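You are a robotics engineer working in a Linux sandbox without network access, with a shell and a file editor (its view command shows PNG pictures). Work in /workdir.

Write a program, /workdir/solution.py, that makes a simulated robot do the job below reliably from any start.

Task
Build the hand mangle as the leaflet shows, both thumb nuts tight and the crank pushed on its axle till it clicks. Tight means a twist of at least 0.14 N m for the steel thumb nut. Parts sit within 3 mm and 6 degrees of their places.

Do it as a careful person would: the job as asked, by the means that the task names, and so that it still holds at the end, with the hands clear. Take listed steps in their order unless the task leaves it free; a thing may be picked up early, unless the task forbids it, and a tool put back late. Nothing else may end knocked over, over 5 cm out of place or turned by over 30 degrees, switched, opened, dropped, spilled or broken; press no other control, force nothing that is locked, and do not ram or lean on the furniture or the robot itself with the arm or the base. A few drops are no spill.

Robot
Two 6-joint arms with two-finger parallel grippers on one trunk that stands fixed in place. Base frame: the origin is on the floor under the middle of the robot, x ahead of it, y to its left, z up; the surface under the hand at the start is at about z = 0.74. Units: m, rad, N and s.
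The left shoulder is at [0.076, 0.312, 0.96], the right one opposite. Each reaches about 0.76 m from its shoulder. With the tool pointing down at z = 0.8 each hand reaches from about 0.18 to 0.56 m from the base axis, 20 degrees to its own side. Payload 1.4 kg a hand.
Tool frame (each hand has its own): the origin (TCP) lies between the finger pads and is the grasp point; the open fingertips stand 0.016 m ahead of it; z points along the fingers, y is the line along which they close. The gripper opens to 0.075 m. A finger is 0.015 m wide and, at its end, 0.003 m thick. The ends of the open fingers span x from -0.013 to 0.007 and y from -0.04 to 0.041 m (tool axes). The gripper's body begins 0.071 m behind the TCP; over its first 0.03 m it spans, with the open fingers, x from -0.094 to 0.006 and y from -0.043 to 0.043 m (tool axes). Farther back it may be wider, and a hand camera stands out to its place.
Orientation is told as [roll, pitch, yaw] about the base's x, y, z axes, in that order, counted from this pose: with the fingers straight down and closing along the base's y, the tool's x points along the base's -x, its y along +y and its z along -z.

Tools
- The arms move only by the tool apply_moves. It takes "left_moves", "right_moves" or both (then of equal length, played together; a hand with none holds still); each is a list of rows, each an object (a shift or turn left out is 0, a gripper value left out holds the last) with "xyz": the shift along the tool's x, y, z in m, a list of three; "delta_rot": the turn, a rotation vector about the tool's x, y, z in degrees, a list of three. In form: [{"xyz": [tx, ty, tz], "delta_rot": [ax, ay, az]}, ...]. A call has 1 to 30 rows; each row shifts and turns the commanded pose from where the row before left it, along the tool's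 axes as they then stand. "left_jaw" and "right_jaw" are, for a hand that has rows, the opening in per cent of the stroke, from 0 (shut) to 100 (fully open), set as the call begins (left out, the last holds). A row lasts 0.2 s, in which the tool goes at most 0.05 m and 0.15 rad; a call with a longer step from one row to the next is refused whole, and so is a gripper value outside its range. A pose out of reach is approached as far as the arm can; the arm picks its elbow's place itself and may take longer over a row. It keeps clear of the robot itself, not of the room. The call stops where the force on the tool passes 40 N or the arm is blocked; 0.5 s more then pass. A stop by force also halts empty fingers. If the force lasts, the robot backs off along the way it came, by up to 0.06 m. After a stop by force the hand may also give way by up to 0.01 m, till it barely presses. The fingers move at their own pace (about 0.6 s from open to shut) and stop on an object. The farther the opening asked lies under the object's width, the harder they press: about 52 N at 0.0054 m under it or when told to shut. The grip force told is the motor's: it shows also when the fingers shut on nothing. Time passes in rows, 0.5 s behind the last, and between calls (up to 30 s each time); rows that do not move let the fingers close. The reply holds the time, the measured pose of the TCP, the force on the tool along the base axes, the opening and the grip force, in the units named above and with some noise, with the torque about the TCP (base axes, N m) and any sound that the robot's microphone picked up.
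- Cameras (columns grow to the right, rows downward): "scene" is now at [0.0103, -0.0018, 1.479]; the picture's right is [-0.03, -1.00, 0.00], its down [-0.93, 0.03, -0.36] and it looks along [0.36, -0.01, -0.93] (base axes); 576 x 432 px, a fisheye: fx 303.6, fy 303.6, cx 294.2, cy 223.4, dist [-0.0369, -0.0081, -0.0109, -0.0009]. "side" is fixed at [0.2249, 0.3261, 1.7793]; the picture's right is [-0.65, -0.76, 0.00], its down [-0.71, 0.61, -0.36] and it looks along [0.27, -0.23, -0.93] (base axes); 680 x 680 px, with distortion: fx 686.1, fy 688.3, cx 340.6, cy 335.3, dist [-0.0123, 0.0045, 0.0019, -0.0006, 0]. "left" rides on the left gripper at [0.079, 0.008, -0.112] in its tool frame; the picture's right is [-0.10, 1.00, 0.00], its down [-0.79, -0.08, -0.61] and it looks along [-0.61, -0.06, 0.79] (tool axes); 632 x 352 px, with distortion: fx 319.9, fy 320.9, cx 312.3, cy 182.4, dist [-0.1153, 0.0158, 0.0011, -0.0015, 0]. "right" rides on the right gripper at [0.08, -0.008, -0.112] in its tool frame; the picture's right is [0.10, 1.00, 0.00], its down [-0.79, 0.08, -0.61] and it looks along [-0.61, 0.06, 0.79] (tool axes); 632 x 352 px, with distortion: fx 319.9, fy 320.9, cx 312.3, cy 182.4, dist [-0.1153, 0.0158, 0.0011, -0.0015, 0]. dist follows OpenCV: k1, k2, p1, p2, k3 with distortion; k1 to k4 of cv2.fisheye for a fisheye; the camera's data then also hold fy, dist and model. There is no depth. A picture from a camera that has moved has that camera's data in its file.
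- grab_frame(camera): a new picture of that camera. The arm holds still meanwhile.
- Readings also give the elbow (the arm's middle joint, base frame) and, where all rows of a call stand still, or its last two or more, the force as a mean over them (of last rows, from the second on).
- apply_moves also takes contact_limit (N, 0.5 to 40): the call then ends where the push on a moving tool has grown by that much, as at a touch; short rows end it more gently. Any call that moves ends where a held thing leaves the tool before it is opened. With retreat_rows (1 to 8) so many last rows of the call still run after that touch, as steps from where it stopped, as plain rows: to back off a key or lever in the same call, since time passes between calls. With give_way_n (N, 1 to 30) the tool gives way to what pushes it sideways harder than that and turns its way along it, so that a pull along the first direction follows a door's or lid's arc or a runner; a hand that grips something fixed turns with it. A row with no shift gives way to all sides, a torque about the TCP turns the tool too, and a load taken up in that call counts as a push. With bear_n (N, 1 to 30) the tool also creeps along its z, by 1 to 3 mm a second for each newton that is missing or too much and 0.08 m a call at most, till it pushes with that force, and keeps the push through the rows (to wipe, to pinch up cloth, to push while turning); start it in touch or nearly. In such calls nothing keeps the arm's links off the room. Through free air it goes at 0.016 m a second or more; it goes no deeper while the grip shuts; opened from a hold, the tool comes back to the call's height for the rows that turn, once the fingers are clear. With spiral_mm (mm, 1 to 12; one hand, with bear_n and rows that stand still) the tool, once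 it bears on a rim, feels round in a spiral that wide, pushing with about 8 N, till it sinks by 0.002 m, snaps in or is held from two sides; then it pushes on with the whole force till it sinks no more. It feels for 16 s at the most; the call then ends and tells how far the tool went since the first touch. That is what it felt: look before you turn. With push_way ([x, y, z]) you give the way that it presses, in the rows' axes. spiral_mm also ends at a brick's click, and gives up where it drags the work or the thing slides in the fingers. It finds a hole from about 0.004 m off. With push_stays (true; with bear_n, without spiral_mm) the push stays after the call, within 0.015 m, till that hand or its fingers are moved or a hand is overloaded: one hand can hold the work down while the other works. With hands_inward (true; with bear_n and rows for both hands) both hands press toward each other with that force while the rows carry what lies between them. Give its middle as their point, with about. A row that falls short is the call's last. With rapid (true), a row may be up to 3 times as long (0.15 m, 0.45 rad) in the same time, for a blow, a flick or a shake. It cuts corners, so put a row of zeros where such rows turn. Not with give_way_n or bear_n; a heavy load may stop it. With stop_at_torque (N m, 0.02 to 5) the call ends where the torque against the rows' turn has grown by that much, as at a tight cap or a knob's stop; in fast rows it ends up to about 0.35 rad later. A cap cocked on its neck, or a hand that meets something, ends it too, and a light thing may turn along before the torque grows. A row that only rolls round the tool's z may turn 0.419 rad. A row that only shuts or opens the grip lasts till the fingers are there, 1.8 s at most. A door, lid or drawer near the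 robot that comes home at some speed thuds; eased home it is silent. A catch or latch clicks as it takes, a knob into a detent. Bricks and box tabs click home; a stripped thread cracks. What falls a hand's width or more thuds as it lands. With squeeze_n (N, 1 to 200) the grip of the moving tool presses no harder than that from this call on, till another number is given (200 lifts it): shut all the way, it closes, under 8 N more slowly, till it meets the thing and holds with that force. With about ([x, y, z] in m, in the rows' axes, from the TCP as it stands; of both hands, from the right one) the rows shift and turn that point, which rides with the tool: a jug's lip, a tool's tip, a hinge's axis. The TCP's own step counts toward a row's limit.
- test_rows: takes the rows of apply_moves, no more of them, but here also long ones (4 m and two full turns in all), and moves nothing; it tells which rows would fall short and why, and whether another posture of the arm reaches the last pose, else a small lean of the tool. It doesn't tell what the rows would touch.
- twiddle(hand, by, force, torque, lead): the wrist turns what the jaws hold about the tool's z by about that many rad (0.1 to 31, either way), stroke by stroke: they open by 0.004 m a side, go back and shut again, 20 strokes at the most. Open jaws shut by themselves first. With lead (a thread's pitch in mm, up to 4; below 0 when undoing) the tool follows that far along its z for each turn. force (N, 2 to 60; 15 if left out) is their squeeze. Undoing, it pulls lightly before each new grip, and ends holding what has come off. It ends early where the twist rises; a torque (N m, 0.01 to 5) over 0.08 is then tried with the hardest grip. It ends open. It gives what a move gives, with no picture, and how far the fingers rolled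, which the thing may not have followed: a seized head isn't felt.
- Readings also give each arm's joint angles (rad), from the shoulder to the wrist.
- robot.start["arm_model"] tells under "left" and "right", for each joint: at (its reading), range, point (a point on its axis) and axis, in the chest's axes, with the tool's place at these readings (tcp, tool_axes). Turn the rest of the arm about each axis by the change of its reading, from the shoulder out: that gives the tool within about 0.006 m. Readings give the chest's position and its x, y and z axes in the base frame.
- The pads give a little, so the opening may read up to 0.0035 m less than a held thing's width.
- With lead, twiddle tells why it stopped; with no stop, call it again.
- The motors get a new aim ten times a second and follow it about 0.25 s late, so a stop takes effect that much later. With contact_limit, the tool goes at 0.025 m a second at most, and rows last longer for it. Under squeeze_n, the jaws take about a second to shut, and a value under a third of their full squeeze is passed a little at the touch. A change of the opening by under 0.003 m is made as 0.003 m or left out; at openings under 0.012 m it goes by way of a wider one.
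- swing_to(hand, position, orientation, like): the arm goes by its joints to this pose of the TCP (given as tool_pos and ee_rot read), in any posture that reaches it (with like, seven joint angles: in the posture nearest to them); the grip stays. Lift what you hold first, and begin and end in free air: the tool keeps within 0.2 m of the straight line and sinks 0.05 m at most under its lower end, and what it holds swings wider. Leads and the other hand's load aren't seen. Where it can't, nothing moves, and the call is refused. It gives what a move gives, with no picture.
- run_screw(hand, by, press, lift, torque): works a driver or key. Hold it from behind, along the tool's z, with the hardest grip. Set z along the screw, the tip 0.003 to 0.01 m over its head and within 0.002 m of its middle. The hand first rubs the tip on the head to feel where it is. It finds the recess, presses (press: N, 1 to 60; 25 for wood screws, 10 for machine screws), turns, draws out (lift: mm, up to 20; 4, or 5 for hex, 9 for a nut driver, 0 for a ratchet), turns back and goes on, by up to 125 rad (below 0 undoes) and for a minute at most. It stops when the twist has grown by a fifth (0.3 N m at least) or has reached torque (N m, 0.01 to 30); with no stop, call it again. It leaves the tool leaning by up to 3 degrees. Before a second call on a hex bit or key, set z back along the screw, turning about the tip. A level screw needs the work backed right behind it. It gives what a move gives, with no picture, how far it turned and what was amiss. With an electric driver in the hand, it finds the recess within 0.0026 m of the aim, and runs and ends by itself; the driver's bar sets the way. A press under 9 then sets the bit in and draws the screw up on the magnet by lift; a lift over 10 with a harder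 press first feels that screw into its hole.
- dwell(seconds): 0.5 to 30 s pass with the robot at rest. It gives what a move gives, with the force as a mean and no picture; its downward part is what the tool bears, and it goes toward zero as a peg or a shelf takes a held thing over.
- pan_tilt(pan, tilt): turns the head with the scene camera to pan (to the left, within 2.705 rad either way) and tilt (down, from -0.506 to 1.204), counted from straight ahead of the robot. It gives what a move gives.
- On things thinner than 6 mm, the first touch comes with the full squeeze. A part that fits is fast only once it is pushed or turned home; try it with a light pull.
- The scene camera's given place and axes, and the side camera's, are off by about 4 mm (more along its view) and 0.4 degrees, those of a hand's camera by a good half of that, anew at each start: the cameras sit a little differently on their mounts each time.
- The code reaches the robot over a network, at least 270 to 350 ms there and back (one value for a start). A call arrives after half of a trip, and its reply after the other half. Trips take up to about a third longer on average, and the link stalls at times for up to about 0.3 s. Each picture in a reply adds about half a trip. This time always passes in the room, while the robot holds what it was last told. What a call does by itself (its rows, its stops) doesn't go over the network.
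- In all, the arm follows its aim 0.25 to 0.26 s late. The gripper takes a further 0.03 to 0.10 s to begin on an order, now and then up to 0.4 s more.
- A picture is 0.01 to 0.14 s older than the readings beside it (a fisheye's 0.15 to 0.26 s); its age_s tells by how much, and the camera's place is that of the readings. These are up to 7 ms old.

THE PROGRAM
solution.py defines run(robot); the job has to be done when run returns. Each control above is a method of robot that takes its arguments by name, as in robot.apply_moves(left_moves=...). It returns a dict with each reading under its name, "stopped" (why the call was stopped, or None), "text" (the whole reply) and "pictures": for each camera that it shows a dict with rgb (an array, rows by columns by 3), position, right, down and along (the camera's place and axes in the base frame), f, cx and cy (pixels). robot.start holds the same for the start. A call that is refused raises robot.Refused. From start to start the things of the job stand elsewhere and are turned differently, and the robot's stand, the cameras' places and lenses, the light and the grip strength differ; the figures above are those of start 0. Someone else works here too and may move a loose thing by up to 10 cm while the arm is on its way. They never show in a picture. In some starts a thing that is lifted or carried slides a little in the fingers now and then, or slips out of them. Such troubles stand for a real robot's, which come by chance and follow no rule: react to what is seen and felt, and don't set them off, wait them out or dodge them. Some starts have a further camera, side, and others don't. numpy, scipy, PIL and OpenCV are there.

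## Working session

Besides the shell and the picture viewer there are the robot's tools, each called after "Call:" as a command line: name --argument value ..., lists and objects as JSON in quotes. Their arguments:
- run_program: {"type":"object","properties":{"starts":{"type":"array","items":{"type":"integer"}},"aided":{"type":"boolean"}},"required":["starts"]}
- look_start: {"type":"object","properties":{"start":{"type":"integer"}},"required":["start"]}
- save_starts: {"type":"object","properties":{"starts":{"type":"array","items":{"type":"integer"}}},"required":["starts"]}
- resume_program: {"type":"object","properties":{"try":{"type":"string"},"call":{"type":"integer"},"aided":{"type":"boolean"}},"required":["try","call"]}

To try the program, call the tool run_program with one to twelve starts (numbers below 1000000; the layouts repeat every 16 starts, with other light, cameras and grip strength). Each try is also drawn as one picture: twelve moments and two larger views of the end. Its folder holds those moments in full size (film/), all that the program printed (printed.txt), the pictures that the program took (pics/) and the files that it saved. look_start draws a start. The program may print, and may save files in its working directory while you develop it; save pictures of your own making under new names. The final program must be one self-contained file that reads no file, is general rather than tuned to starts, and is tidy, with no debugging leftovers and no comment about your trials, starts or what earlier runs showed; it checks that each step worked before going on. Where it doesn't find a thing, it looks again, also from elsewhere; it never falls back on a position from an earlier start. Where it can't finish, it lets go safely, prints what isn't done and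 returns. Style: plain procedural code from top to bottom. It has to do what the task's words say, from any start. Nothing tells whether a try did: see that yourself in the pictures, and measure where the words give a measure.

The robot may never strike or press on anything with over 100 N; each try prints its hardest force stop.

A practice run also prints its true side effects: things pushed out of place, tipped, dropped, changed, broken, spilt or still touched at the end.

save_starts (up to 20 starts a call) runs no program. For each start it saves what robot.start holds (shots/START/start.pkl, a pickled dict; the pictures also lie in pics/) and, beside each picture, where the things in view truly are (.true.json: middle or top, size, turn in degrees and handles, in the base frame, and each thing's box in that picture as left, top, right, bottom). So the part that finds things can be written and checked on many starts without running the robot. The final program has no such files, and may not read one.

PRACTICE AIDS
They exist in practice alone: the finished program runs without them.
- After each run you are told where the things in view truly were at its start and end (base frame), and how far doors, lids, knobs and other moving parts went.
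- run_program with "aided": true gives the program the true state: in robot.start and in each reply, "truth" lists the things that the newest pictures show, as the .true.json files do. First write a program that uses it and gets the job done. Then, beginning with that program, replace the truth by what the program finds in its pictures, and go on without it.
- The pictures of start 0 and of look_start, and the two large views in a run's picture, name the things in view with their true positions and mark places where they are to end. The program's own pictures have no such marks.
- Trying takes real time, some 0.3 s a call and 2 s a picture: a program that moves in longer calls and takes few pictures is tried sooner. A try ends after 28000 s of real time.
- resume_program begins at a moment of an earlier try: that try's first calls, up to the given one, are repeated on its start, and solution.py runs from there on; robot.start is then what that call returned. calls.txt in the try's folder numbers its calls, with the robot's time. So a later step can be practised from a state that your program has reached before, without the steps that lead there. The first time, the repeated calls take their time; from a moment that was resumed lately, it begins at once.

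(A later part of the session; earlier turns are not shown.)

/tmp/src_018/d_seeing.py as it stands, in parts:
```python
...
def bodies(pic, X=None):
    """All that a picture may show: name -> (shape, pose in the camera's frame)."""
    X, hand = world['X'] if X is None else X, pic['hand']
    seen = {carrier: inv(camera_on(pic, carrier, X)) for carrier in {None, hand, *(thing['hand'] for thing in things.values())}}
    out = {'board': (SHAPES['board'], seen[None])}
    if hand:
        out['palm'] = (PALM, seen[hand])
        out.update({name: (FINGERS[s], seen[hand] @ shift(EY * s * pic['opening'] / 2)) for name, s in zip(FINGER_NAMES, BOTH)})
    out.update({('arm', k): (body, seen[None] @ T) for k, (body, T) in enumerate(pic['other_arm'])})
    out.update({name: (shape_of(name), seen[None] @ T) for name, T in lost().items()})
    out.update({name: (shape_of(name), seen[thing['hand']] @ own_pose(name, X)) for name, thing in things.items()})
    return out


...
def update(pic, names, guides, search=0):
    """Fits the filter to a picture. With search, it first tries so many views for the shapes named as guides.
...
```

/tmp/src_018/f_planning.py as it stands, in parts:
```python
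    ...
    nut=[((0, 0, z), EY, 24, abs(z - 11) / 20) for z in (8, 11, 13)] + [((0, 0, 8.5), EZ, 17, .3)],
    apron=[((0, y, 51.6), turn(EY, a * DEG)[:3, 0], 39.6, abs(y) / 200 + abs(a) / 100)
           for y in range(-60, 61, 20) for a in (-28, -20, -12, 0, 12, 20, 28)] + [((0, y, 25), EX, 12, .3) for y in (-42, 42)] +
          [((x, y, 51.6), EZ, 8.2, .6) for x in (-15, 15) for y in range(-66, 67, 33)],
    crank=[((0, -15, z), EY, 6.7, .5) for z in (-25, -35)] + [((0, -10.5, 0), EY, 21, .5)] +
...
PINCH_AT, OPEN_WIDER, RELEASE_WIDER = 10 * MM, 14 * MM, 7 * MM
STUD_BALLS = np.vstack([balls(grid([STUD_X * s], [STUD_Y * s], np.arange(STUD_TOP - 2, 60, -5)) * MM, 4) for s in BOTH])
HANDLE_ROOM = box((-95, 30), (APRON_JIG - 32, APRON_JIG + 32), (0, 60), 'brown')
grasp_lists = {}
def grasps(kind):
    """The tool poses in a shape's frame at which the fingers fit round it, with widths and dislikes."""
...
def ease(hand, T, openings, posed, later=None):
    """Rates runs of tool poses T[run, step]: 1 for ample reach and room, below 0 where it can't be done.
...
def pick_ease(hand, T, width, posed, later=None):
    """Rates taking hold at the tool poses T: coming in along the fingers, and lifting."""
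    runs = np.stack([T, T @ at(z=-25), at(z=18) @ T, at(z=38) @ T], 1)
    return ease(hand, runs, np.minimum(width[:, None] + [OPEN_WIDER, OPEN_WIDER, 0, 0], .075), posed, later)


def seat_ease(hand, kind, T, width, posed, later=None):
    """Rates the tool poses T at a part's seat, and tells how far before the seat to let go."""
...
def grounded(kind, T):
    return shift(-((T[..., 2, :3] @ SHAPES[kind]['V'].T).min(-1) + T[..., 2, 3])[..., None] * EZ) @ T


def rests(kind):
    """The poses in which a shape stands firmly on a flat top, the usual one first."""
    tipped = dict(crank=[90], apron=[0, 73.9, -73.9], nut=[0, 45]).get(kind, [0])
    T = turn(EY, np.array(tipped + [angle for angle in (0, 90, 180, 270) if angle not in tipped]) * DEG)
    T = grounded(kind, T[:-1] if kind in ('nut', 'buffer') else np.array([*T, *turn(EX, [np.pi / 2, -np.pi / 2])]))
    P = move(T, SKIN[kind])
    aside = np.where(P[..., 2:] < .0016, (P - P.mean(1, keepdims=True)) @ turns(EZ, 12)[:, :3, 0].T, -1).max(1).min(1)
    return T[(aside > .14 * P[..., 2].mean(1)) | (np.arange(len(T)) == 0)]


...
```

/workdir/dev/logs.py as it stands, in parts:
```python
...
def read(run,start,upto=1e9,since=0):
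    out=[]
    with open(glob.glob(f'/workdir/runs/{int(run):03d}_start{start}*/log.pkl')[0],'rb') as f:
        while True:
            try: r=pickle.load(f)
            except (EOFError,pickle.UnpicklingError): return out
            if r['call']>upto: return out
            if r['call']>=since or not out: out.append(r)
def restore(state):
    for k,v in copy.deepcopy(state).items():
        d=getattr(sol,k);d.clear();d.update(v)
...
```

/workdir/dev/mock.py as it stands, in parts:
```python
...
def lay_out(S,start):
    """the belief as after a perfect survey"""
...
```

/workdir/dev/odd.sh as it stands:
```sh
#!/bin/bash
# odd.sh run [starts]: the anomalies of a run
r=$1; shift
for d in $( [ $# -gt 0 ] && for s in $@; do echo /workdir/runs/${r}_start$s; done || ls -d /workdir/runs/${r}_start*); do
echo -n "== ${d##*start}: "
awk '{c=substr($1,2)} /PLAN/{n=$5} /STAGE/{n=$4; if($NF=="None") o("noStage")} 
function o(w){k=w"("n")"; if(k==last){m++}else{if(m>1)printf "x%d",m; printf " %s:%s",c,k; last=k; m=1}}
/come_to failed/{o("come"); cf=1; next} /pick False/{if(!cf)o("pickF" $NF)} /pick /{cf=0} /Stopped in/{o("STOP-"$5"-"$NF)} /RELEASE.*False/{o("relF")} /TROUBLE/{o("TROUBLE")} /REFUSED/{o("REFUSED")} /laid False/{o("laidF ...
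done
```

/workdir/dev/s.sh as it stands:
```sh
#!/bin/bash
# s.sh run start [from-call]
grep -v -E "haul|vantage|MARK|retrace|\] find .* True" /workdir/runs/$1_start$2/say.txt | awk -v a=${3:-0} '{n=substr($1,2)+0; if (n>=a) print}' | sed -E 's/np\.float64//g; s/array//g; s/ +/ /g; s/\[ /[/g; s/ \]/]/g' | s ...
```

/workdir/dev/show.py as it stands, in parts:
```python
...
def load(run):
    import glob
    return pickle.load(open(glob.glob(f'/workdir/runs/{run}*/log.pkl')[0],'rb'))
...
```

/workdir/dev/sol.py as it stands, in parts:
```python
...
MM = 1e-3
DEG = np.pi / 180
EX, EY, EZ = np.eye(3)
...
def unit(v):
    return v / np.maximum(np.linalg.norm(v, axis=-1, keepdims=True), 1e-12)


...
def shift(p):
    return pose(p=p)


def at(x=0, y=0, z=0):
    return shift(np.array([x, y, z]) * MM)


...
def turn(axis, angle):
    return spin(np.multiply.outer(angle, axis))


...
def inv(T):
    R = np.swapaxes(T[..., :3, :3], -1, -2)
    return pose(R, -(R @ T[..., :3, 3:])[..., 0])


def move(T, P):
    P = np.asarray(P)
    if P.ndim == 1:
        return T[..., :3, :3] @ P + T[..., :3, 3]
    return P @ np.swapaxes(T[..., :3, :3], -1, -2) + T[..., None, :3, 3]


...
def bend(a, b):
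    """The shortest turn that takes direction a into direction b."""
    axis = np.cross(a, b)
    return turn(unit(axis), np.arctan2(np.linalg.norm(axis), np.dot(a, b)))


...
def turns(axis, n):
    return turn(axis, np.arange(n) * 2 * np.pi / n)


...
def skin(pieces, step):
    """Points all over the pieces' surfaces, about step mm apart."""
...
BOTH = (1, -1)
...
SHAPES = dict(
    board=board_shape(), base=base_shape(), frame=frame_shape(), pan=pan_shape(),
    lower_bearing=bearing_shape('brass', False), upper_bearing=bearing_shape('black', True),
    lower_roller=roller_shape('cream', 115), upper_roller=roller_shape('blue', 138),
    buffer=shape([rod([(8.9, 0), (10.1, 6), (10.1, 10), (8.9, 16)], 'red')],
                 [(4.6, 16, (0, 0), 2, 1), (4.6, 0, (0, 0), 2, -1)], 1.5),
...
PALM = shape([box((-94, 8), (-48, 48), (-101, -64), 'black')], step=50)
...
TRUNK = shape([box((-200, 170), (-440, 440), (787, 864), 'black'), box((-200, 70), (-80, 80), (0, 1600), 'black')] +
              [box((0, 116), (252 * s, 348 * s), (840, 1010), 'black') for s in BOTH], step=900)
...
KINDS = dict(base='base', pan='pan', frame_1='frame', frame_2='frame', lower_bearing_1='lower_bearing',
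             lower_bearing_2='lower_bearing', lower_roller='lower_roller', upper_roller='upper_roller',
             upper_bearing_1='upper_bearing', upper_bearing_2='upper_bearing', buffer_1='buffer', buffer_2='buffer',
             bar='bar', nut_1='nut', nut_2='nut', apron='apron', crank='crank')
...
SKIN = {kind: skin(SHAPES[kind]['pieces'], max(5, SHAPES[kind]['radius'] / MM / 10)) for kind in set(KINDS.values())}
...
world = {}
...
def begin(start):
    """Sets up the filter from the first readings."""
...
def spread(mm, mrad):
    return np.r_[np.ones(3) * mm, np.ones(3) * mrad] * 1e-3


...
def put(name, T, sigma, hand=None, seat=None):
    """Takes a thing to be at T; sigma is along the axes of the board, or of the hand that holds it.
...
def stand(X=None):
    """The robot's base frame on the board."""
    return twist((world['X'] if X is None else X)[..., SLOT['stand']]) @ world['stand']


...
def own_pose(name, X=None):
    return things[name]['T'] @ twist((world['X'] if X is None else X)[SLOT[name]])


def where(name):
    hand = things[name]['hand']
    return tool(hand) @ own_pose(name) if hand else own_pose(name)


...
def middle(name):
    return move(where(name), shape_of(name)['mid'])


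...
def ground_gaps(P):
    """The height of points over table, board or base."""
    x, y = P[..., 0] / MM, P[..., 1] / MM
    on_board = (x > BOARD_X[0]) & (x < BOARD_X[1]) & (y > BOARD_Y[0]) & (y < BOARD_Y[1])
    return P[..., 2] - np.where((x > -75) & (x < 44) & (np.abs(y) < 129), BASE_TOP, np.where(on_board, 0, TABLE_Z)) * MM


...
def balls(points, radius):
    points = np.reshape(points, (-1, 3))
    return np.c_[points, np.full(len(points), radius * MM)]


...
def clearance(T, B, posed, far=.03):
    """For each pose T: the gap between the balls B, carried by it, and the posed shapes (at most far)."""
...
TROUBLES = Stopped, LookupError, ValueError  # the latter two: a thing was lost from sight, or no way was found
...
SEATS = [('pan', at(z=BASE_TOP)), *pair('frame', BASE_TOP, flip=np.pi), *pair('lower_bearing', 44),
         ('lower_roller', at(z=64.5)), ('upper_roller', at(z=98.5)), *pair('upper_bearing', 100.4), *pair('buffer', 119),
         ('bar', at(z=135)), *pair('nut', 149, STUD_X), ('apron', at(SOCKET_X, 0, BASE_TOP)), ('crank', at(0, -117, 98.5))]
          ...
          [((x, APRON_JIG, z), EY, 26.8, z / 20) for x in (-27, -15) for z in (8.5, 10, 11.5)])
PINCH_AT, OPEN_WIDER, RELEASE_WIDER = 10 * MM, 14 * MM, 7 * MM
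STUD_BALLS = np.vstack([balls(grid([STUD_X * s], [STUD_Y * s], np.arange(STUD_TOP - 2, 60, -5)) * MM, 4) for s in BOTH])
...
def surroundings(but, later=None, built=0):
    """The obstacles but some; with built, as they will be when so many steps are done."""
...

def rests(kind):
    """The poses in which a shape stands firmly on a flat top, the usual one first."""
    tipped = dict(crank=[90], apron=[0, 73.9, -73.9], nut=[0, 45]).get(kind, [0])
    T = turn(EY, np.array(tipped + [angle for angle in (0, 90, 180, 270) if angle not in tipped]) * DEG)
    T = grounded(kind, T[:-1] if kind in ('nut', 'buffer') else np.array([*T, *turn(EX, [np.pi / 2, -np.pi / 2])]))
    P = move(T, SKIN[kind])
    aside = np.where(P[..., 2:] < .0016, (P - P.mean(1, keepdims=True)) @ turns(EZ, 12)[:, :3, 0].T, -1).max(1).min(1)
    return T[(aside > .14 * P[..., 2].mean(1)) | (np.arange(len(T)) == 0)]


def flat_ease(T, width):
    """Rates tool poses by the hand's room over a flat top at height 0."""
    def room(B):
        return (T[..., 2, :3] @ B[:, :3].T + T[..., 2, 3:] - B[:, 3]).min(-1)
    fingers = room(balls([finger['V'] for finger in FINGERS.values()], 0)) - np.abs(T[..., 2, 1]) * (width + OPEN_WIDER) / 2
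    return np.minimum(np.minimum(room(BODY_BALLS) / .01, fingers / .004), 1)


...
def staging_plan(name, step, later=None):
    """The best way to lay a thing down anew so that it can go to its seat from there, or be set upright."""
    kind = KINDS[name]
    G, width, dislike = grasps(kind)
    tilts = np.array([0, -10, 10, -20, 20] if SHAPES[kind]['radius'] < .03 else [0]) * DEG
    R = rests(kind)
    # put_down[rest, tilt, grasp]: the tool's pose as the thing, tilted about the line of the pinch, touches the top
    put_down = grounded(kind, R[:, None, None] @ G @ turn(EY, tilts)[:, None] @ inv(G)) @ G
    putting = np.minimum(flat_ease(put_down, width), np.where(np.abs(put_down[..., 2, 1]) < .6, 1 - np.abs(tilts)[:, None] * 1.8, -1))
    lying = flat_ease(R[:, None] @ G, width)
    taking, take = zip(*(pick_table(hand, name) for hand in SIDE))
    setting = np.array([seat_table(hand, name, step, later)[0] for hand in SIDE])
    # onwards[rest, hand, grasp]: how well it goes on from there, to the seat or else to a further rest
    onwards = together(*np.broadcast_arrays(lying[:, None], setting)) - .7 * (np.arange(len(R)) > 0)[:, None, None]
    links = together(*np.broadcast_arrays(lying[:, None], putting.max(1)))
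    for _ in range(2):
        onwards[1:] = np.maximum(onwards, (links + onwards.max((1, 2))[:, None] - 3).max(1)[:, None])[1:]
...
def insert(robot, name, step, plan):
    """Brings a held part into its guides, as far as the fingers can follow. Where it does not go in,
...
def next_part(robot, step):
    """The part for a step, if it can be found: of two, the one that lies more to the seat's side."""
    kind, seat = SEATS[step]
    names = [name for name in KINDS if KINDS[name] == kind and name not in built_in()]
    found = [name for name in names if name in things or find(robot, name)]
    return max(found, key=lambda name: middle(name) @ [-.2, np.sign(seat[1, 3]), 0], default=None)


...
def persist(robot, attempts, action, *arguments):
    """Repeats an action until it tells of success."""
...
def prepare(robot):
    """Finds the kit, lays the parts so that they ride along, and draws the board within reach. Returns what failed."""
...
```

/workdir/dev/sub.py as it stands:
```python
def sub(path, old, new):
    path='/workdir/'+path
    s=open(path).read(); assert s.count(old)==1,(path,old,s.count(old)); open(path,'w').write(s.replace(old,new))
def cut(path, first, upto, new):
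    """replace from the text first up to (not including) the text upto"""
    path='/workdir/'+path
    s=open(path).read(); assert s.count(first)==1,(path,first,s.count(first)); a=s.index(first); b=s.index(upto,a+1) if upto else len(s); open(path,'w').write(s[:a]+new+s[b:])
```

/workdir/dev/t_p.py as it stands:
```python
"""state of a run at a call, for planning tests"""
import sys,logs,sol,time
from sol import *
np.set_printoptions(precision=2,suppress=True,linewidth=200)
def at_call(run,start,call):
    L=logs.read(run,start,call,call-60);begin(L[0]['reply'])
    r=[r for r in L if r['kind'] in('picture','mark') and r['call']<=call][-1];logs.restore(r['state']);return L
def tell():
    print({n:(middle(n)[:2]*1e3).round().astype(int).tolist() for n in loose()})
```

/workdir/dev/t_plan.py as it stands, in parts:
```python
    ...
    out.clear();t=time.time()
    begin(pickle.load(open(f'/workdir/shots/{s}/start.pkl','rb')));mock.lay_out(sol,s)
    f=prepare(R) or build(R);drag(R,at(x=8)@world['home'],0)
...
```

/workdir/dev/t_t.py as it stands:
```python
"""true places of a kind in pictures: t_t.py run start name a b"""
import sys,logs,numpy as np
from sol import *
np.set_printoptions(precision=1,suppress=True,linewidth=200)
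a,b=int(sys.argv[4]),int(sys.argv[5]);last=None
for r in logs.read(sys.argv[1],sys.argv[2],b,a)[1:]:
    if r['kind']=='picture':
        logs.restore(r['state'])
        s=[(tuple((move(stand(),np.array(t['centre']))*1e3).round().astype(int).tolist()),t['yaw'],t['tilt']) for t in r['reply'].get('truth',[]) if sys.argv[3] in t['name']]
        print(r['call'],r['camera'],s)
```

```bash
cd /workdir; for s in 32 34 47; do echo == $s; n=$(grep -m1 "PLAN 0 pan" runs/018_start$s/say.txt | cut -c2- | cut -d' ' -f1); m=$(grep -m1 "PLAN 1 " runs/018_start$s/say.txt | cut -c2- | cut -d' ' -f1); dev/s.sh 018 $s $n | awk -v b=$m '{n=substr($1,2)+0; if (n<=b) print}' | grep -v -E "pick True|DRAG|PLAN 1" | cut -c1-150 | head -36; done; grep -h "RELEASE pan" runs/018_start*/say.txt | sed -E 's/ +/ /g' | cut -c1-110
```

```text
== 32
[147 363s] PLAN 0 pan right score 0.56/0.56 w 56 drop 0.0 lean 10 10
[169 419s] lined [-0.5 -0.2 11.1] 0.6 [0.62, 0.61] true [1. -1.3 43.] yaw 85.0 tilt 3 e [1. 1. -1.]
[172 426s] slid in 5.1 [-8.3 4.3 5.1] 10.1
[174 429s] sink 5.4 [-7.9 5.3 4.4] 10.3
[179 437s] lined [0.6 0.3 0.] [0.8 0.1 13.2] 1.1 [0.62, 0.59] true [2. -1.2 45.] yaw 85.0 tilt 3 e [1.2 1.2 -0.9]
[182 446s] slid in 5.0 [-9.2 3.7 5.] 10.9
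[184 449s] sink 5.1 [-8.5 5.5 4.2] 11.0
[204 493s] lined [-0.3 1.2 0.] [-0.1 1.1 12.4] 1.2 [0.61, 0.67] true [-1.1 -0.5 44.] yaw 84.0 tilt 0 e [1.1 1.5 -0.6]
[206 498s] sink -0.5 [0.3 1.4 -0.5] 1.5
[211 503s] RELEASE pan True 1.4 true [-0.2 0.6 34.] yaw 84.0 tilt 2 e [0.4 0.4 -3.4]
== 34
[186 497s] PLAN 0 pan right score 0.55/0.56 w 56 drop 0.0 lean 11 10
[210 559s] lined [0.4 -0. 10.6] 0.5 [0.9, 0.05] true [3.2 -1.8 45.] yaw 84.0 tilt 4 e [-0.3 1.7 -3.4]
[213 567s] slid in 1.9 [-2.4 -3.2 1.9] 4.1
[215 570s] sink 1.9 [-2.5 -2.8 0.9] 4.0
[226 596s] does not sit pan 6.5 [-0.8 -3.6 32.3] true [-0.5 -5.2 34.] yaw 84.0 tilt 2 e [-0.3 1.6 -1.7]
[226 596s] RELEASE pan False False true [-0.5 -5.2 34.] yaw 84.0 tilt 2 e [-0.3 1.6 -1.7]
[226 596s] PLAN 0 pan left score 0.40/0.56 w 56 drop 0.0 lean 7 10
[235 629s] pick False o 69.4
[238 636s] PLAN 0 pan right score 0.40/0.56 w 56 drop 0.0 lean 12 10
[245 661s] STOPPED apply_moves stopped in row 6 (right hand): the held thing left the tool
[245 661s] Stopped in pick stopped in row 6 (right hand): the held thing left the tool
[246 662s] freed
[251 671s] PLAN 0 pan right score 0.11/0.23 w 56 drop 0.0 lean 3 0
[273 731s] lined [-0.1 0.3 13.3] 0.4 [0.5, 0.51] true [-2.2 1.7 45.] yaw 85.0 tilt 7 e [0. -1.2 -0.7]
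[276 739s] slid in -0.6 [1.8 -2.2 -0.6] 3.2
[276 739s] sink -0.6 [1.8 -2.2 -0.6] 3.2
[281 745s] RELEASE pan True 1.8 true [1.9 1.1 31.] yaw 84.0 tilt 0 e [-1. -0.5 -0.7]
== 47
[223 568s] PLAN 0 pan right score 0.34/0.55 w 56 drop 0.0 lean 0 0
[244 618s] lined [-0.7 -0.5 11.5] 0.9 [0.81, 0.29] true [-2.9 -1.4 45.] yaw 84.0 tilt 4 e [-0.1 1. -2.5]
[247 626s] slid in -0.1 [1.7 -5.6 -0.1] 6.0
[247 626s] sink -0.1 [1.7 -5.6 -0.1] 6.0
[258 649s] does not sit pan 7.0 [0.8 -3.7 33.4] true [0.5 -5.1 34.] yaw 84.0 tilt 2 e [0.3 1.4 -0.6]
[258 649s] RELEASE pan False False true [0.5 -5.1 34.] yaw 84.0 tilt 2 e [0.3 1.4 -0.6]
[258 649s] PLAN 0 pan left score 0.38/0.55 w 56 drop 0.0 lean 8 10
[263 665s] come_to failed pan [0.7 10. 33.4]
[263 665s] pick False o 69.8
[263 665s] PLAN 0 pan left score 0.13/0.55 w 56 drop 0.0 lean 18 20
[289 732s] lined [-3.2 2.3 9.8] 4.1 [0.47, 0.46] true [-0.6 -13.2 43.] yaw 84.0 tilt 4 e [-0.1 15.3 -2.2]
[292 739s] slid in 1.8 [-1.8 2.8 1.8] 3.5
[293 741s] sink 0.6 [0.5 4.2 0.6] 4.4
[304 770s] does not sit pan 14.2 [1.6 -12. 31.1] true [0.4 -13.1 34.] yaw 84.0 tilt 2 e [1.2 1.1 -2.9]
[304 770s] RELEASE pan False False true [0.4 -13.1 34.] yaw 84.0 tilt 2 e [1.2 1.1 -2.9]
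[304 770s] PLAN 0 pan right score 0.29/0.55 w 56 drop 0.0 lean 0 0
[333 839s] lined [-0.5 -0.2 9.6] 0.7 [0.7, 0.38] true [-1.9 -1.3 42.] yaw 83.0 tilt 2 e [-0.5 1.1 -1.4]
[336 847s] slid in 6.7 [11.3 -4.4 6.7] 13.4
[338 851s] sink 7.6 [12.2 -4.9 6.6] 14.9
[344 862s] lined [0.6 0.3 0.] [0.6 -0.3 10.8] 1.0 [0.68, 0.32] true [-0.8 -2.2 43.] yaw 83.0 tilt 2 e [-0.2 1.9 -1.2]
[347 870s] slid in 6.7 [8.6 -2.4 6.7] 10.2
[349 874s] sink 6.8 [8.8 -3.1 5.9] 11.0
[365 907s] lined [0. 1.2 0.] [0.2 0.2 11.5] 0.4 [0.71, 0.34] true [1. 0. 45.] yaw 84.0 tilt 3 e [0. 0.9 -2.5]
[366 911s] sink 0.6 [0.6 -0.1 0.6] 0.6
[371 915s] RELEASE pan True 1.6 true [1. 0. 31.] yaw 84.0 tilt 0 e [-0.9 0.9 -0.2]
[211 503s] RELEASE pan True 1.4 true [-0.2 0.6 34. ] yaw 84.0 tilt 2 est-true [ 0.4 0.4 -3.4]
[226 596s] RELEASE pan False False true [-0.5 -5.2 34. ] yaw 84.0 tilt 2 est-true [-0.3 1.6 -1.7]
[281 745s] RELEASE pan True 1.8 true [ 1.9 1.1 31. ] yaw 84.0 tilt 0 est-true [-1. -0.5 -0.7]
[164 428s] RELEASE pan True 3.0 true [ 0.7 -3.7 31. ] yaw -97.0 tilt 0 est-true [-0.1 3.6 -1.1]
[168 404s] RELEASE pan True 1.5 true [ 0. -0.1 31. ] yaw -96.0 tilt 0 est-true [-0.4 -0.3 -1.2]
[226 577s] RELEASE pan True 1.4 true [-0.3 2.9 31. ] yaw 84.0 tilt 0 est-true [ 0.5 -2.3 -0.3]
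[191 464s] RELEASE pan True 1.9 true [ 0.2 0.3 31. ] yaw 83.0 tilt 0 est-true [ 0.8 -0.3 0. ]
[185 445s] RELEASE pan True 1.0 true [ 0. -0.1 31. ] yaw 84.0 tilt 0 est-true [-0.6 0.5 0.2]
[273 728s] RELEASE pan True 1.8 true [-1.1 0.8 31. ] yaw 84.0 tilt 0 est-true [ 1.3 -0.6 0.5]
[220 546s] RELEASE pan True 1.2 true [ 1.1 -1. 31. ] yaw 84.0 tilt 0 est-true [-0.9 0.3 0.4]
[243 596s] RELEASE pan True 1.0 true [ 1.2 -2. 31. ] yaw -96.0 tilt 0 est-true [-0.9 2.4 0.6]
[191 484s] RELEASE pan True 1.2 true [-0.2 1.9 31. ] yaw -96.0 tilt 0 est-true [ 0.2 -2.2 -0.6]
[258 649s] RELEASE pan False False true [ 0.5 -5.1 34. ] yaw 84.0 tilt 2 est-true [ 0.3 1.4 -0.6]
[304 770s] RELEASE pan False False true [ 0.4 -13.1 34. ] yaw 84.0 tilt 2 est-true [ 1.2 1.1 -2.9]
[371 915s] RELEASE pan True 1.6 true [ 1. 0. 31.] yaw 84.0 tilt 0 est-true [-0.9 0.9 -0.2]
```

```bash
cd /workdir/dev; cat > t_end.py <<'E'
"""last true places of built parts relative to the side frames: t_end.py run starts..."""
import sys,logs,numpy as np,pickle,glob,subprocess
from sol import *
np.set_printoptions(precision=0,suppress=True,linewidth=250)
for s in sys.argv[2:]:
    say=open(f'/workdir/runs/{int(sys.argv[1]):03d}_start{s}/say.txt').read().split('\n')
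    home=[int(l[1:].split()[0]) for l in say if 'MARK home' in l or 'OUT OF TIME' in l]
    b=home[0] if home else int(say[-2][1:].split()[0])
    seen={}
    for r in logs.read(sys.argv[1],s,b,b-140)[1:]:
        if r['kind']=='picture':
            st=r['state']
            for t in r['reply'].get('truth') or []:
                if t['name'] in logs.NAMES:
                    k=logs.NAMES[t['name']];c=np.array(t['centre'])
                    pair=sum(v==k for v in KINDS.values())>1
                    logs.restore(st);side=int(np.sign(move(stand(),c)[1])) if pair else 0
                    seen[k,side]=(c,t['yaw'],t['tilt'])
    if ('frame',1) not in seen or ('frame',-1) not in seen: print(s,'no frames');continue
    a,c=seen['frame',1][0],seen['frame',-1][0];o=(a+c)/2-[0,0,.069];y=unit((a-c)*[1,1,0]);R=np.array([np.cross(y,EZ),y,EZ])
    out=[]
    for kind,seat in SEATS:
        key=kind,int(np.sign(seat[1,3])) if sum(v==kind for v in KINDS.values())>1 else 0
        if key in seen:
            d=(R@(seen[key][0]-o)-move(seat,SHAPES[kind]['mid']))*1e3
            if np.linalg.norm(d)>1.8 or seen[key][2]>2 and 'roller' not in kind: out.append(f"{kind}{key[1] or ''} {d} t{seen[key][2]}")
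        else: out.append(kind+'?')
    print(s,' | '.join(out),flush=True)
E
timeout 560 python3 t_end.py 018 32 34 35 36 37 41 42 43 44 45 47
```

```text
32 pan [0. 2. 3.] t2 | upper_bearing-1 [ 0. -0. -0.] t3 | buffer1 [ 0. -1.  2.] t2 | buffer-1 [ 0. -0.  1.] t6 | bar [ 1. -1.  2.] t2 | nut1 [-0.  0.  7.] t0 | nut-1 [ -41. -100. -146.] t45 | apron [ -86. -168.  -22.] t0 | crank [-137.  -93.  -56.] t90
34 lower_roller [ 1.  2. -0.] t90 | upper_roller [ 1.  2. -0.] t90 | upper_bearing1 [-0.  1. -0.] t3 | buffer1 [-1.  1.  1.] t3 | bar [-0.  0.  0.] t3 | crank [ 1. -2. -0.] t90
35 upper_roller [-1.  2. -0.] t90 | upper_bearing1 [-0.  1. -0.] t3 | upper_bearing-1 [-0.  1. -0.] t3 | buffer1 [ 1.  1. -1.] t3 | buffer-1 [ 1.  1. -1.] t177 | bar [-0.  0. -1.] t3 | crank [ 1. -3. -0.] t90
36 apron [ 138. -233.  -42.] t86 | crank [-136.  -93.  -56.] t90
37 crank [ 1. -4. -0.] t90
41 lower_roller [ 1.  2. -0.] t90 | upper_roller [ 0.  2. -0.] t90 | crank [ 1. -3. -0.] t90
42 pan [-0.  2.  0.] t0 | upper_bearing1 [ 1. -1. -0.] t3 | apron [-79. 189. -37.] t72 | crank [-137.  -93.  -56.] t90
43 nut1 [ 2. -1.  1.] t0 | apron [ -76. -181.  -26.] t42 | crank [-140.  -92.  -56.] t90
44 pan [ 1. -2.  0.] t0 | upper_roller [-1. -2. -0.] t90 | buffer-1 [-0. -1. -1.] t179 | nut1 [ 1. -1.  7.] t0 | nut-1 [ 0. -0.  7.] t0 | apron [-60. -97. -22.] t0 | crank [-137.  -92.  -56.] t90
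45 pan [1. 2. 0.] t0 | upper_bearing1 [ 1.  0. -0.] t3 | upper_bearing-1 [ 1.  0. -0.] t3 | buffer1 [ 1. -1.  1.] t3 | buffer-1 [ 2.  0. -1.] t3 | bar [ 2. -0.  0.] t3 | apron [-66. 157. -37.] t72 | crank [-135.  -93.  -56.] t90
47 bar [0. 2. 1.] t2 | nut-1 [1. 1. 1.] t0 | apron [-79. 178. -37.] t72 | crank [-136.  -94.  -56.] t90
```

```bash
cd /workdir; grep -h -B1 "slid in" runs/018_start*/say.txt | grep -c "slid in"; for s in 34 35 36 37 41 42 43 44 45 47; do awk '/PLAN/{n=$5} /slid in/ && n ~ /upper_bearing/{printf "%s ", $0} /sink/ && n ~ /upper_bearing/{printf "-> %s\n", $4}' runs/018_start$s/say.txt | sed -E 's/\[[0-9]+ [0-9]+s\] +slid in//; s/ +/ /g' | paste -sd'|'; done; dev/s.sh 018 35 590 | awk '{n=substr($1,2)+0; if (n<=644) print}' | cut -c1-140 | tail -17
```

```text
49
 3.7 [-2.3 0. 3.7] 2.3 -> -3.3| 3.4 [ 0.9 -1.3 3.4] 1.7 -> -3.6
 9.6 [-1.4 -0.3 9.6] 1.6 -> -3.3| 12.9 [-1.7 -1. 12.9] 2.0 -> -2.4
 10.2 [-2.2 -0.6 10.2] 2.4 -> -0.0| 5.4 [-0.3 0.1 5.4] 0.4 -> -1.6
 10.9 [-2. -1.1 10.9] 2.4 -> -1.7| 1.4 [-0.6 0.3 1.4] 0.8 -> -5.6
 10.2 [-1.9 -0.2 10.2] 1.9 -> -2.1| 8.7 [-2.2 -1.4 8.7] 2.6 -> -1.6
 5.8 [0.3 0.6 5.8] 0.8 -> -1.2| 16.8 [-1.9 0.2 16.8] 2.0 -> 7.9| 16.3 [-1.9 -0. 16.3] 2.1 -> 8.0|-> 8.8| 13.3 [-1.9 -0.4 13.3] 2.0 -> 5.9| 15.6 [-8. -1.8 15.6] 8.3 -> 9.1|-> 8.9| 5.2 [-2.7 -0. 5.2] 2.7 -> -1.8
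 8.1 [-2.5 0. 8.1] 2.6 -> -0.5| 15.6 [-1. -0.8 15.6] 1.3 -> 9.6| 16.2 [-0. -0.6 16.2] 0.6 -> 9.8|-> 9.6| 0.9 [ 1.2 -1. 0.9] 1.7 -> -6.1
 7.8 [-2.3 0.1 7.8] 2.4 -> 0.8| 13.1 [ 1.4 -0.5 13.1] 1.6 -> 6.0| 2.8 [ 0.7 -1.3 2.8] 1.5 -> -4.2
 7.9 [-1.5 0. 7.9] 1.6 -> 0.9| 7.3 [-1.7 -1.2 7.3] 2.3 -> 0.3
 8.9 [0.6 0. 8.9] 0.6 -> -6.4| 4.4 [ 1.1 -1.3 4.4] 1.8 -> -2.6
[595 1399s] lined [0.6 1.2 0.] [0.6 1. 16.4] 1.2 [0.82, 0.73] true [19.5 97.3 173.] yaw -2.0 tilt 0 e [-1.5 1.5 0.9]
[597 1404s] sink 4.9 [-0.9 2. 10.5] 2.2
[606 1420s] lined [-0.6 -1.2 0.] [-1. -0.6 16.9] 1.2 [0.83, 0.73] true [16.7 95. 174.] yaw -2.0 tilt 0 e [-0.5 1.5 0.4]
[608 1424s] sink 4.5 [-2.1 -0.7 10.1] 2.2
[614 1436s] lined [0.6 -1.5 0.] [0.6 -2.2 18.1] 2.4 [0.82, 0.72] true [19. 93.2 175.] yaw -3.0 tilt 1 e [-1. 1.4 0.6]
[616 1441s] sink 4.7 [-0.7 -1.8 10.2] 2.0
[625 1456s] lined [-0.6 1.8 0.] [0. 2.5 17.3] 2.5 [0.83, 0.63] true [17.4 98.1 175.] yaw -3.0 tilt 1 e [0.1 1.8 -0.2]
[627 1462s] sink 4.6 [-1.1 3.4 10.1] 3.6
[636 1477s] lined [1.8 -0.3 0.] [1.7 -0.4 17.4] 1.7 [0.82, 0.62] true [19.7 95.3 175.] yaw -3.0 tilt 1 e [-0.7 1.2 -0.1]
[637 1480s] sink 0.6 [0.3 -0.4 7.1] 0.5
[639 1489s] wind -1 roll 1.78 [-0.9 0.9 14.9]
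[640 1496s] wind 1 roll -1.82 [-1.6 -0.9 13.8]
[644 1501s] RELEASE nut_1 True 1.0 true [18.7 95.2 164.] yaw 151.0 tilt 0 e [-1.5 1.3 -0.8]
[644 1501s] PLAN 13 nut_2 right score 1.19/1.21 w 24 drop 0.006500000000000001 lean 10 10
```

```bash
cd /workdir; cat dev/sub.py
cat > /tmp/e1.py <<'E'
import sys; sys.path.insert(0,'/workdir/dev')
from sub import *
sub('src/d_seeing.py',"""        out['palm'] = (PALM, seen[hand])
""","""        out.update(palm=(PALM, seen[hand]), trunk=(TRUNK, seen[None] @ stand(X)))
""")
sub('src/f_planning.py',"""    apron=[((0, y, 51.6), turn(EY, a * DEG)[:3, 0], 39.6, abs(y) / 200 + abs(a) / 100)
           for y in range(-60, 61, 20) for a in (-28, -20, -12, 0, 12, 20, 28)] + [((0, y, 25), EX, 12, .3) for y in (-42, 42)] +
""","""    apron=[((-5 * np.sin(a), y, 51.6 - 5 * np.cos(a)), (np.cos(a), 0, -np.sin(a)), 39.6, abs(y) / 200 + abs(a))
           for y in range(-60, 61, 20) for a in np.arange(-24, 25, 12) * DEG] + [((0, y, 25), EX, 12, .3) for y in (-42, 0, 42)] +
""")
sub('src/f_planning.py',"""    runs = np.stack([T, T @ at(z=-25), at(z=18) @ T, at(z=38) @ T], 1)
    return ease(hand, runs, np.minimum(width[:, None] + [OPEN_WIDER, OPEN_WIDER, 0, 0], .075), posed, later)
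""","""    runs = np.stack([T, T @ at(z=-25), at(z=18) @ T, at(z=38) @ T], 1)
    score = ease(hand, runs, np.minimum(width[:, None] + [OPEN_WIDER, OPEN_WIDER, 0, 0], .075), posed, later)
    unseen = clearance(T if later is None else later @ T, SIGHT_BALLS, [(TRUNK, stand())], .001) < 0
    return np.where((score > 0) & unseen, .4 * score, score)
""")
sub('src/f_planning.py',"""HANDLE_ROOM =""","""SIGHT_BALLS = balls(np.linspace([0, 0, 10], [80, 0, -140], 12) * MM, 0)  # the camera's line of sight as the hand hovers
HANDLE_ROOM =""")
sub('src/f_planning.py',"""    T = grounded(kind, T[:-1] if kind in ('nut', 'buffer') else np.array([*T, *turn(EX, [np.pi / 2, -np.pi / 2])]))
""","""    on_end = turn(EX, np.array(BOTH) * (62.5 if kind == 'apron' else 90) * DEG)
    T = grounded(kind, T[:-1] if kind in ('nut', 'buffer') else np.array([*T, *on_end]))
""")
E
python3 /tmp/e1.py; ./mk dev/harness.py dev/x_second.py; cd dev; cat > /tmp/a.py <<'E'
import sys; sys.path.insert(0,'/workdir/dev')
from t_p import *
for k in sorted(set(KINDS.values())-{'base'}):
    print(k,len(grasps(k)[0]),[r[2,:3].round(2).tolist() for r in rests(k)])
E
timeout 200 python3 /tmp/a.py
```

```text
def sub(path, old, new):
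    path='/workdir/'+path
    s=open(path).read(); assert s.count(old)==1,(path,old,s.count(old)); open(path,'w').write(s.replace(old,new))
def cut(path, first, upto, new):
    """replace from the text first up to (not including) the text upto"""
    path='/workdir/'+path
    s=open(path).read(); assert s.count(first)==1,(path,first,s.count(first)); a=s.index(first); b=s.index(upto,a+1) if upto else len(s); open(path,'w').write(s[:a]+new+s[b:])
2914 solution.py
apron 1876 [[0.0, 0.0, 1.0], [-0.0, 0.0, -1.0]]
bar 660 [[0.0, 0.0, 1.0], [-1.0, 0.0, 0.0], [-0.0, 0.0, -1.0], [1.0, 0.0, -0.0]]
buffer 288 [[0.0, 0.0, 1.0], [-1.0, 0.0, 0.0], [-0.0, 0.0, -1.0]]
crank 309 [[-1.0, 0.0, 0.0], [0.0, 0.0, 1.0], [1.0, 0.0, -0.0]]
frame 510 [[0.0, 0.0, 1.0], [-1.0, 0.0, 0.0], [-0.0, 0.0, -1.0], [1.0, 0.0, -0.0], [0.0, 1.0, 0.0], [0.0, -1.0, 0.0]]
lower_bearing 1296 [[0.0, 0.0, 1.0], [-1.0, 0.0, 0.0], [-0.0, 0.0, -1.0], [1.0, 0.0, -0.0], [0.0, 1.0, 0.0], [0.0, -1.0, 0.0]]
lower_roller 328 [[0.0, 0.0, 1.0]]
nut 288 [[0.0, 0.0, 1.0], [-0.71, 0.0, 0.71], [-1.0, 0.0, 0.0], [-0.0, 0.0, -1.0]]
pan 768 [[0.0, 0.0, 1.0], [-1.0, 0.0, 0.0], [-0.0, 0.0, -1.0], [1.0, 0.0, -0.0]]
upper_bearing 1296 [[0.0, 0.0, 1.0], [-1.0, 0.0, 0.0], [-0.0, 0.0, -1.0], [1.0, 0.0, -0.0], [0.0, 1.0, 0.0], [0.0, -1.0, 0.0]]
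upper_roller 304 [[0.0, 0.0, 1.0]]
```

```bash
cd /workdir; cat > /tmp/e2.py <<'E'
import sys; sys.path.insert(0,'/workdir/dev')
from sub import *
cut('src/f_planning.py',"def rests(kind):","def flat_ease",'''def rests(kind):
    """The poses in which a shape stands on a flat top, the usual one first."""
    sideways, endways = RESTS.get(kind, ([0], []))
    return grounded(kind, np.array([turn(EY, a * DEG) for a in sideways] + [turn(EX, a * DEG) for a in endways]))


''')
sub('src/f_planning.py',"PINCH_AT, OPEN_WIDER,","""# The angles about y and about x at which a shape stands firmly.
RESTS = dict(dict.fromkeys(('frame', 'lower_bearing', 'upper_bearing'), ([0, 90, 180, 270], [90, 270])),
             pan=([0, 180], []), bar=([0, 90, 180, 270], []), buffer=([0, 90, 180], []), nut=([0, 45, 90, 180], []),
             apron=([0, 73.9, 180, -73.9], [62.5, -62.5]), crank=([90, 0, 270], []))
PINCH_AT, OPEN_WIDER,""")
sub('src/f_planning.py',"""    putting = np.minimum(""","""    putting = np.minimum(""")
E
python3 /tmp/e2.py; ./mk dev/harness.py dev/x_second.py; cd dev; cat > t_drop.py <<'E'
"""planning only: a part lies in a random resting pose at a random place; does it get to its seat? t_drop.py count kinds..."""
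import sys,time;sys.path.insert(0,'/workdir/dev')
import sol,mock,pickle,copy,logs
from sol import *
np.set_printoptions(precision=0,suppress=True,linewidth=200)
out=[]
def lay_down(robot,name,p):
    put(name,p['rest'],spread(1,5));out.append('%s>%d,%d(%.1f)r%d'%(name[:7],*(middle(name)[:2]*1e3),p['score'],p['label'][1]))
def pick(robot,name,plan): return True
def release(robot,name,step,plan):
    T=plan['goal']@inv(plan['grasp']);put(name,T,spread(1,5),seat=inv(own_pose('base'))@T);out.append('[%.1f]'%plan['score']);return True
def drag(robot,goal,tol): world['stand']=goal;return True
def doubt(name): out.append('DOUBT');raise KeyboardInterrupt
def rake(robot,name,plan):
    put(name,shift(plan['way']*plan['run'])@own_pose(name),spread(1,5));out.append('rake>%d,%d'%tuple(middle(name)[:2]*1e3))
yes=lambda *a,**k:True
class R: Refused=ZeroDivisionError
for k,v in dict(lay_down=lay_down,rake=rake,pick=pick,insert=yes,release=release,drag_board=drag,make_room=yes,start_thread=yes,play=yes,survey=yes,find_board=yes,check_below=yes,doubt=doubt,clear_away=yes,TROUBLES=(ZeroDivisionError,)).items(): setattr(sol,k,v)
def state(): return copy.deepcopy(dict(world=world,things=things,arms=arms))
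import os
if not os.path.exists('/tmp/states.pkl'):
    S={}
    for s in (0,3,7,10,13):
        begin(pickle.load(open(f'/workdir/shots/{s}/start.pkl','rb')));mock.lay_out(sol,s);prepare(R)
        for step in range(16):
            S[s,step]=state();persist(R,6,try_step,step)
    pickle.dump(S,open('/tmp/states.pkl','wb'))
S=pickle.load(open('/tmp/states.pkl','rb'))
def stable(kind):
    from scipy.spatial import Delaunay
    V=SHAPES[kind]['V'];H=ConvexHull(V);P=skin(SHAPES[kind]['pieces'],2);c=P.mean(0);o=[];w=[]
    for n in np.unique(H.equations.round(4),axis=0):
        T=grounded(kind,bend(unit(n[:3]+1e-6),-EZ));Q=move(T,V);Q=Q[Q[:,2]<3e-4];C=move(T,c)
        m=((Q-C)@turns(EZ,24)[:,:3,0].T).max(0)
        if m.min()>.04*C[2]: o.append(T);w.append(np.prod(np.arctan(np.sort(m)[[0,11]]/C[2])))
    return o,np.array(w)/sum(w)
for kind in sys.argv[2:]:
    rng=np.random.default_rng(1);poses,w=stable(kind);ok=0;n=0
    while n<int(sys.argv[1]):
        s=rng.choice([0,3,7,10,13]);step=rng.choice([i for i,(k,_) in enumerate(SEATS) if k==kind]);logs.restore(S[s,step]);world['staged'].clear()
        name=next_part(R,step);Tr=poses[rng.choice(len(w),p=w)]
        p=(middle(name)+rng.random()*(SEATS[step][1][:3,3]-middle(name))+rng.normal(size=3)*.05)*[1,1,0]
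        T=shift(p)@turn(EZ,rng.uniform(0,7))@shift(-move(Tr,SHAPES[kind]['mid'])*[1,1,0])@Tr
        g=ground_gaps(move(T,SKIN[kind])*[1,1,0])
        if g.max()-g.min()>1e-4: continue
        T=shift(-g.min()*EZ)@T
        if clearance(at(z=1)@T,balls(SKIN[kind],0),surroundings([name]))<0: continue
        n+=1;put(name,T,spread(1,5));out.clear();t=time.time();m=middle(name)*1e3
        try: r=persist(R,6,try_step,step)
        except KeyboardInterrupt: r=False
        ok+=r
        if not r or os.environ.get('V'): print(' ',kind,s,step,m,Tr[2,:3]*10,r,' '.join(out),'%.0fs'%(time.time()-t),flush=True)
    print(kind,ok,'/',n,flush=True)
E
V=1 timeout 570 python3 t_drop.py 14 apron
```

```text
2913 solution.py
  apron 7 14 [-193.  211.   13.] [-10.  -0.   3.] True apron>-68,266(6.5)r4 [1.0] 14s
  apron 7 14 [-187.  224.   13.] [10. -0.  3.] True apron>-140,-22(6.6)r4 [0.8] 13s
  apron 7 14 [-154.   42.   28.] [ -0.  -0. -10.] True apron>-140,-46(6.4)r4 [1.0] 9s
  apron 7 14 [-168.   92.   28.] [ -0.  -0. -10.] True apron>-140,-46(6.8)r4 [1.0] 8s
  apron 0 14 [-139.  -73.   28.] [ -0.  -0. -10.] True apron>-140,26(6.6)r5 [0.9] 9s
  apron 0 14 [-167. -104.   13.] [10. -0.  3.] True apron>-188,-70(5.6)r1 apron>-176,86(6.1)r5 [0.9] 22s
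  apron 0 14 [-128. -142.   13.] [-10.  -0.   3.] True apron>-92,-346(6.6)r4 [0.9] 12s
  apron 7 14 [-139.  151.   28.] [ -0.  -0. -10.] True apron>-140,-46(6.4)r4 [1.0] 9s
  apron 10 14 [-179.   70.   13.] [-10.  -0.   3.] True apron>-188,74(5.6)r3 apron>-176,-94(6.6)r5 [1.0] 26s
  apron 0 14 [-185.  -20.   28.] [ -0.  -0. -10.] True apron>-152,50(6.7)r4 [1.0] 8s
  apron 7 14 [-186.   31.   13.] [10. -0.  3.] True apron>-176,-94(6.7)r5 [1.0] 13s
  apron 0 14 [-164. -101.   13.] [10. -0.  3.] True apron>-164,-346(6.5)r4 [0.9] 13s
  apron 3 14 [-146. -134.   13.] [10. -0.  3.] True apron>-92,-346(6.1)r4 [0.9] 14s
  apron 10 14 [-143.  198.   13.] [-10.  -0.   3.] True apron>-116,-346(5.7)r4 [0.9] 13s
apron 14 / 14
```

```bash
cd /workdir/dev; (timeout 560 python3 t_drop.py 40 nut buffer pan bar > /tmp/d1.txt 2>&1 &); timeout 560 python3 t_drop.py 25 lower_bearing upper_bearing crank frame > /tmp/d2.txt 2>&1; cat /tmp/d1.txt /tmp/d2.txt | cut -c1-150
```

```text
  nut 3 12 [ -71. -141.    9.] [ -0.  -0. -10.] False DOUBT 0s
  nut 13 13 [ -87. -170.   10.] [-4. -6.  7.] False DOUBT 1s
  nut 3 12 [33. 64. 34.] [-9.  3. -0.] False DOUBT 0s
  nut 3 13 [-146. -247.    9.] [ -0.  -0. -10.] False DOUBT 0s
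  nut 3 12 [-58. -89.  34.] [-7.  7. -0.] False DOUBT 0s
nut 35 / 40
  buffer 7 10 [-46. -78.  30.] [ -0.  -0. -10.] False DOUBT 1s
buffer 39 / 40
  pan 7 0 [ -65. -241.   81.] [ -0. -10.  -0.] False DOUBT 4s
  pan 10 0 [ -57. -289.    9.] [ -0.  -0. -10.] False DOUBT 0s
  pan 10 0 [ -35. -291.   28.] [10. -0. -0.] False DOUBT 0s
  pan 10 0 [  39. -238.   28.] [10. -0. -0.] False DOUBT 0s
  pan 0 0 [ -16. -327.    9.] [ -0.  -0. -10.] False DOUBT 0s
  pan 13 0 [-8. 11. 50.] [10. -0. -0.] False DOUBT 0s
  pan 7 0 [  -1. -329.   81.] [ -0. -10.  -0.] False DOUBT 0s
  pan 10 0 [  -1. -180.    9.] [ -0.  -0. -10.] False DOUBT 0s
  pan 0 0 [ 148. -311.   -2.] [ -0.  -0. -10.] False DOUBT 0s
  pan 3 0 [ -18. -323.   28.] [10. -0. -0.] False DOUBT 0s
  pan 3 0 [ -12. -432.   -2.] [ -0.  -0. -10.] False DOUBT 0s
  pan 3 0 [ -64. -269.    9.] [ -0.  -0. -10.] False DOUBT 0s
  pan 10 0 [ -27. -319.    9.] [ -0.  -0. -10.] False DOUBT 0s
  pan 7 0 [ -16. -264.    9.] [ -0.  -0. -10.] False DOUBT 0s
  pan 0 0 [109. -59.  17.] [-10.  -0.  -0.] False DOUBT 0s
  pan 13 0 [-102. -349.    9.] [ -0.  -0. -10.] False DOUBT 0s
  pan 7 0 [ -74. -242.   81.] [ -0. -10.  -0.] False DOUBT 3s
  pan 7 0 [  -0. -341.    9.] [ -0.  -0. -10.] False DOUBT 0s
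  pan 13 0 [  17. -282.    9.] [ -0.  -0. -10.] False DOUBT 0s
  pan 0 0 [ -10. -247.    9.] [ -0.  -0. -10.] False DOUBT 0s
  pan 13 0 [  90. -413.   70.] [ -0. -10.  -0.] False DOUBT 0s
  pan 13 0 [ -58. -452.   17.] [-10.  -0.  -0.] False DOUBT 0s
  pan 10 0 [  -7. -302.    9.] [ -0.  -0. -10.] False DOUBT 0s
  pan 10 0 [ -97. -173.    9.] [ -0.  -0. -10.] False DOUBT 0s
  pan 13 0 [  -5. -308.    9.] [ -0.  -0. -10.] False DOUBT 0s
pan 15 / 40
  bar 10 11 [-132.   36.    7.] [ -0.  -0. -10.] False DOUBT 0s
  bar 13 11 [-159.   14.    7.] [ -0.  -0. -10.] False DOUBT 0s
  bar 10 11 [-144.  -40.    7.] [ -0.  -0. -10.] False DOUBT 0s
  bar 0 11 [-142.   12.    7.] [ -0.  -0. -10.] False DOUBT 0s
  bar 0 11 [-198.  -15.   27.] [10. -0. -0.] False DOUBT 0s
  bar 10 11 [-167.   43.    7.] [ -0.  -0. -10.] False DOUBT 0s
  bar 0 11 [-286.    7.   -4.] [ -0.  -0. -10.] False DOUBT 0s
  bar 3 11 [-171.  -68.   27.] [10. -0. -0.] False DOUBT 0s
  bar 3 11 [-171.  -40.   27.] [10. -0. -0.] False DOUBT 0s
  bar 13 11 [-162.   25.   27.] [10. -0. -0.] False DOUBT 0s
  bar 3 11 [-183.   49.    7.] [ -0.  -0. -10.] False DOUBT 0s
  bar 13 11 [-139.   76.    7.] [ -0.  -0. -10.] False DOUBT 0s
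  bar 3 11 [-174.   20.    7.] [ -0.  -0. -10.] False DOUBT 0s
  bar 7 11 [-168.   -8.   27.] [-10.  -0.  -0.] False DOUBT 0s
  bar 3 11 [-175.    3.   27.] [-10.  -0.  -0.] False DOUBT 0s
  bar 7 11 [-155.   40.   27.] [-10.  -0.  -0.] False DOUBT 0s
  bar 0 11 [-127.   28.    7.] [ -0.  -0. -10.] False DOUBT 0s
  bar 0 11 [-126.   12.    7.] [ -0.  -0. -10.] False DOUBT 0s
  bar 10 11 [-129.   18.    7.] [ -0.  -0. -10.] False DOUBT 0s
  bar 13 11 [-164.  -32.    7.] [ -0.  -0. -10.] False DOUBT 0s
  bar 7 11 [-168.   36.    7.] [ -0.  -0. -10.] False DOUBT 0s
bar 19 / 40
  lower_bearing 7 3 [-158.  156.    9.] [-0. -0. 10.] False DOUBT 1s
lower_bearing 24 / 25
  upper_bearing 13 8 [-90. -50.  13.] [ -0. -10.  -0.] False DOUBT 1s
  upper_bearing 10 8 [  45. -146.   12.] [-7. -0. -8.] False DOUBT 1s
upper_bearing 23 / 25
  crank 7 15 [ -47. -171.   15.] [ 1.  8. -5.] False DOUBT 0s
  crank 7 15 [ -73. -199.   15.] [ 3.  8. -5.] False DOUBT 0s
  crank 7 15 [ -94. -291.   15.] [-2.  8. -5.] False DOUBT 1s
  crank 3 15 [-186. -128.   26.] [ -0. -10.   2.] False DOUBT 1s
  crank 10 15 [-185. -197.   15.] [ 1.  8. -5.] False DOUBT 1s
  crank 7 15 [-149. -249.   15.] [ 1.  8. -5.] False DOUBT 0s
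  crank 13 15 [ -86. -184.   15.] [ 1.  8. -5.] False DOUBT 0s
  crank 13 15 [ -81. -180.   15.] [-2.  8. -5.] False DOUBT 0s
crank 17 / 25
  frame 13 1 [-78. 188.   8.] [-0. 10. -0.] False DOUBT 0s
  frame 10 2 [186.   8.  -3.] [-0. 10. -0.] False DOUBT 0s
  frame 13 2 [135. 128.  -3.] [ -0. -10.  -0.] False DOUBT 0s
  frame 0 2 [168. 227.  -3.] [-0. 10. -0.] False DOUBT 0s
  frame 13 1 [-86. 180.   8.] [-0. 10. -0.] False frame_1>-104,182(3.7)r4 frame_1>-104,182(2.2)r4 frame_1>-104,182(0.7)r4 frame_1>-104,182(-0.8)r4 fra
  frame 7 2 [174. 180.  -3.] [ -0. -10.  -0.] False DOUBT 0s
  frame 13 1 [-82. 185.   8.] [-0. 10. -0.] False frame_1>-104,182(3.7)r4 frame_1>-104,182(2.2)r4 frame_1>-104,182(0.7)r4 frame_1>-104,182(-0.8)r4 fra
  frame 13 1 [-95. 202.   8.] [-0. 10. -0.] False frame_1>-104,182(3.7)r4 frame_1>-104,182(2.2)r4 frame_1>-104,182(0.7)r4 frame_1>-104,182(-0.8)r4 fra
frame 17 / 25
```

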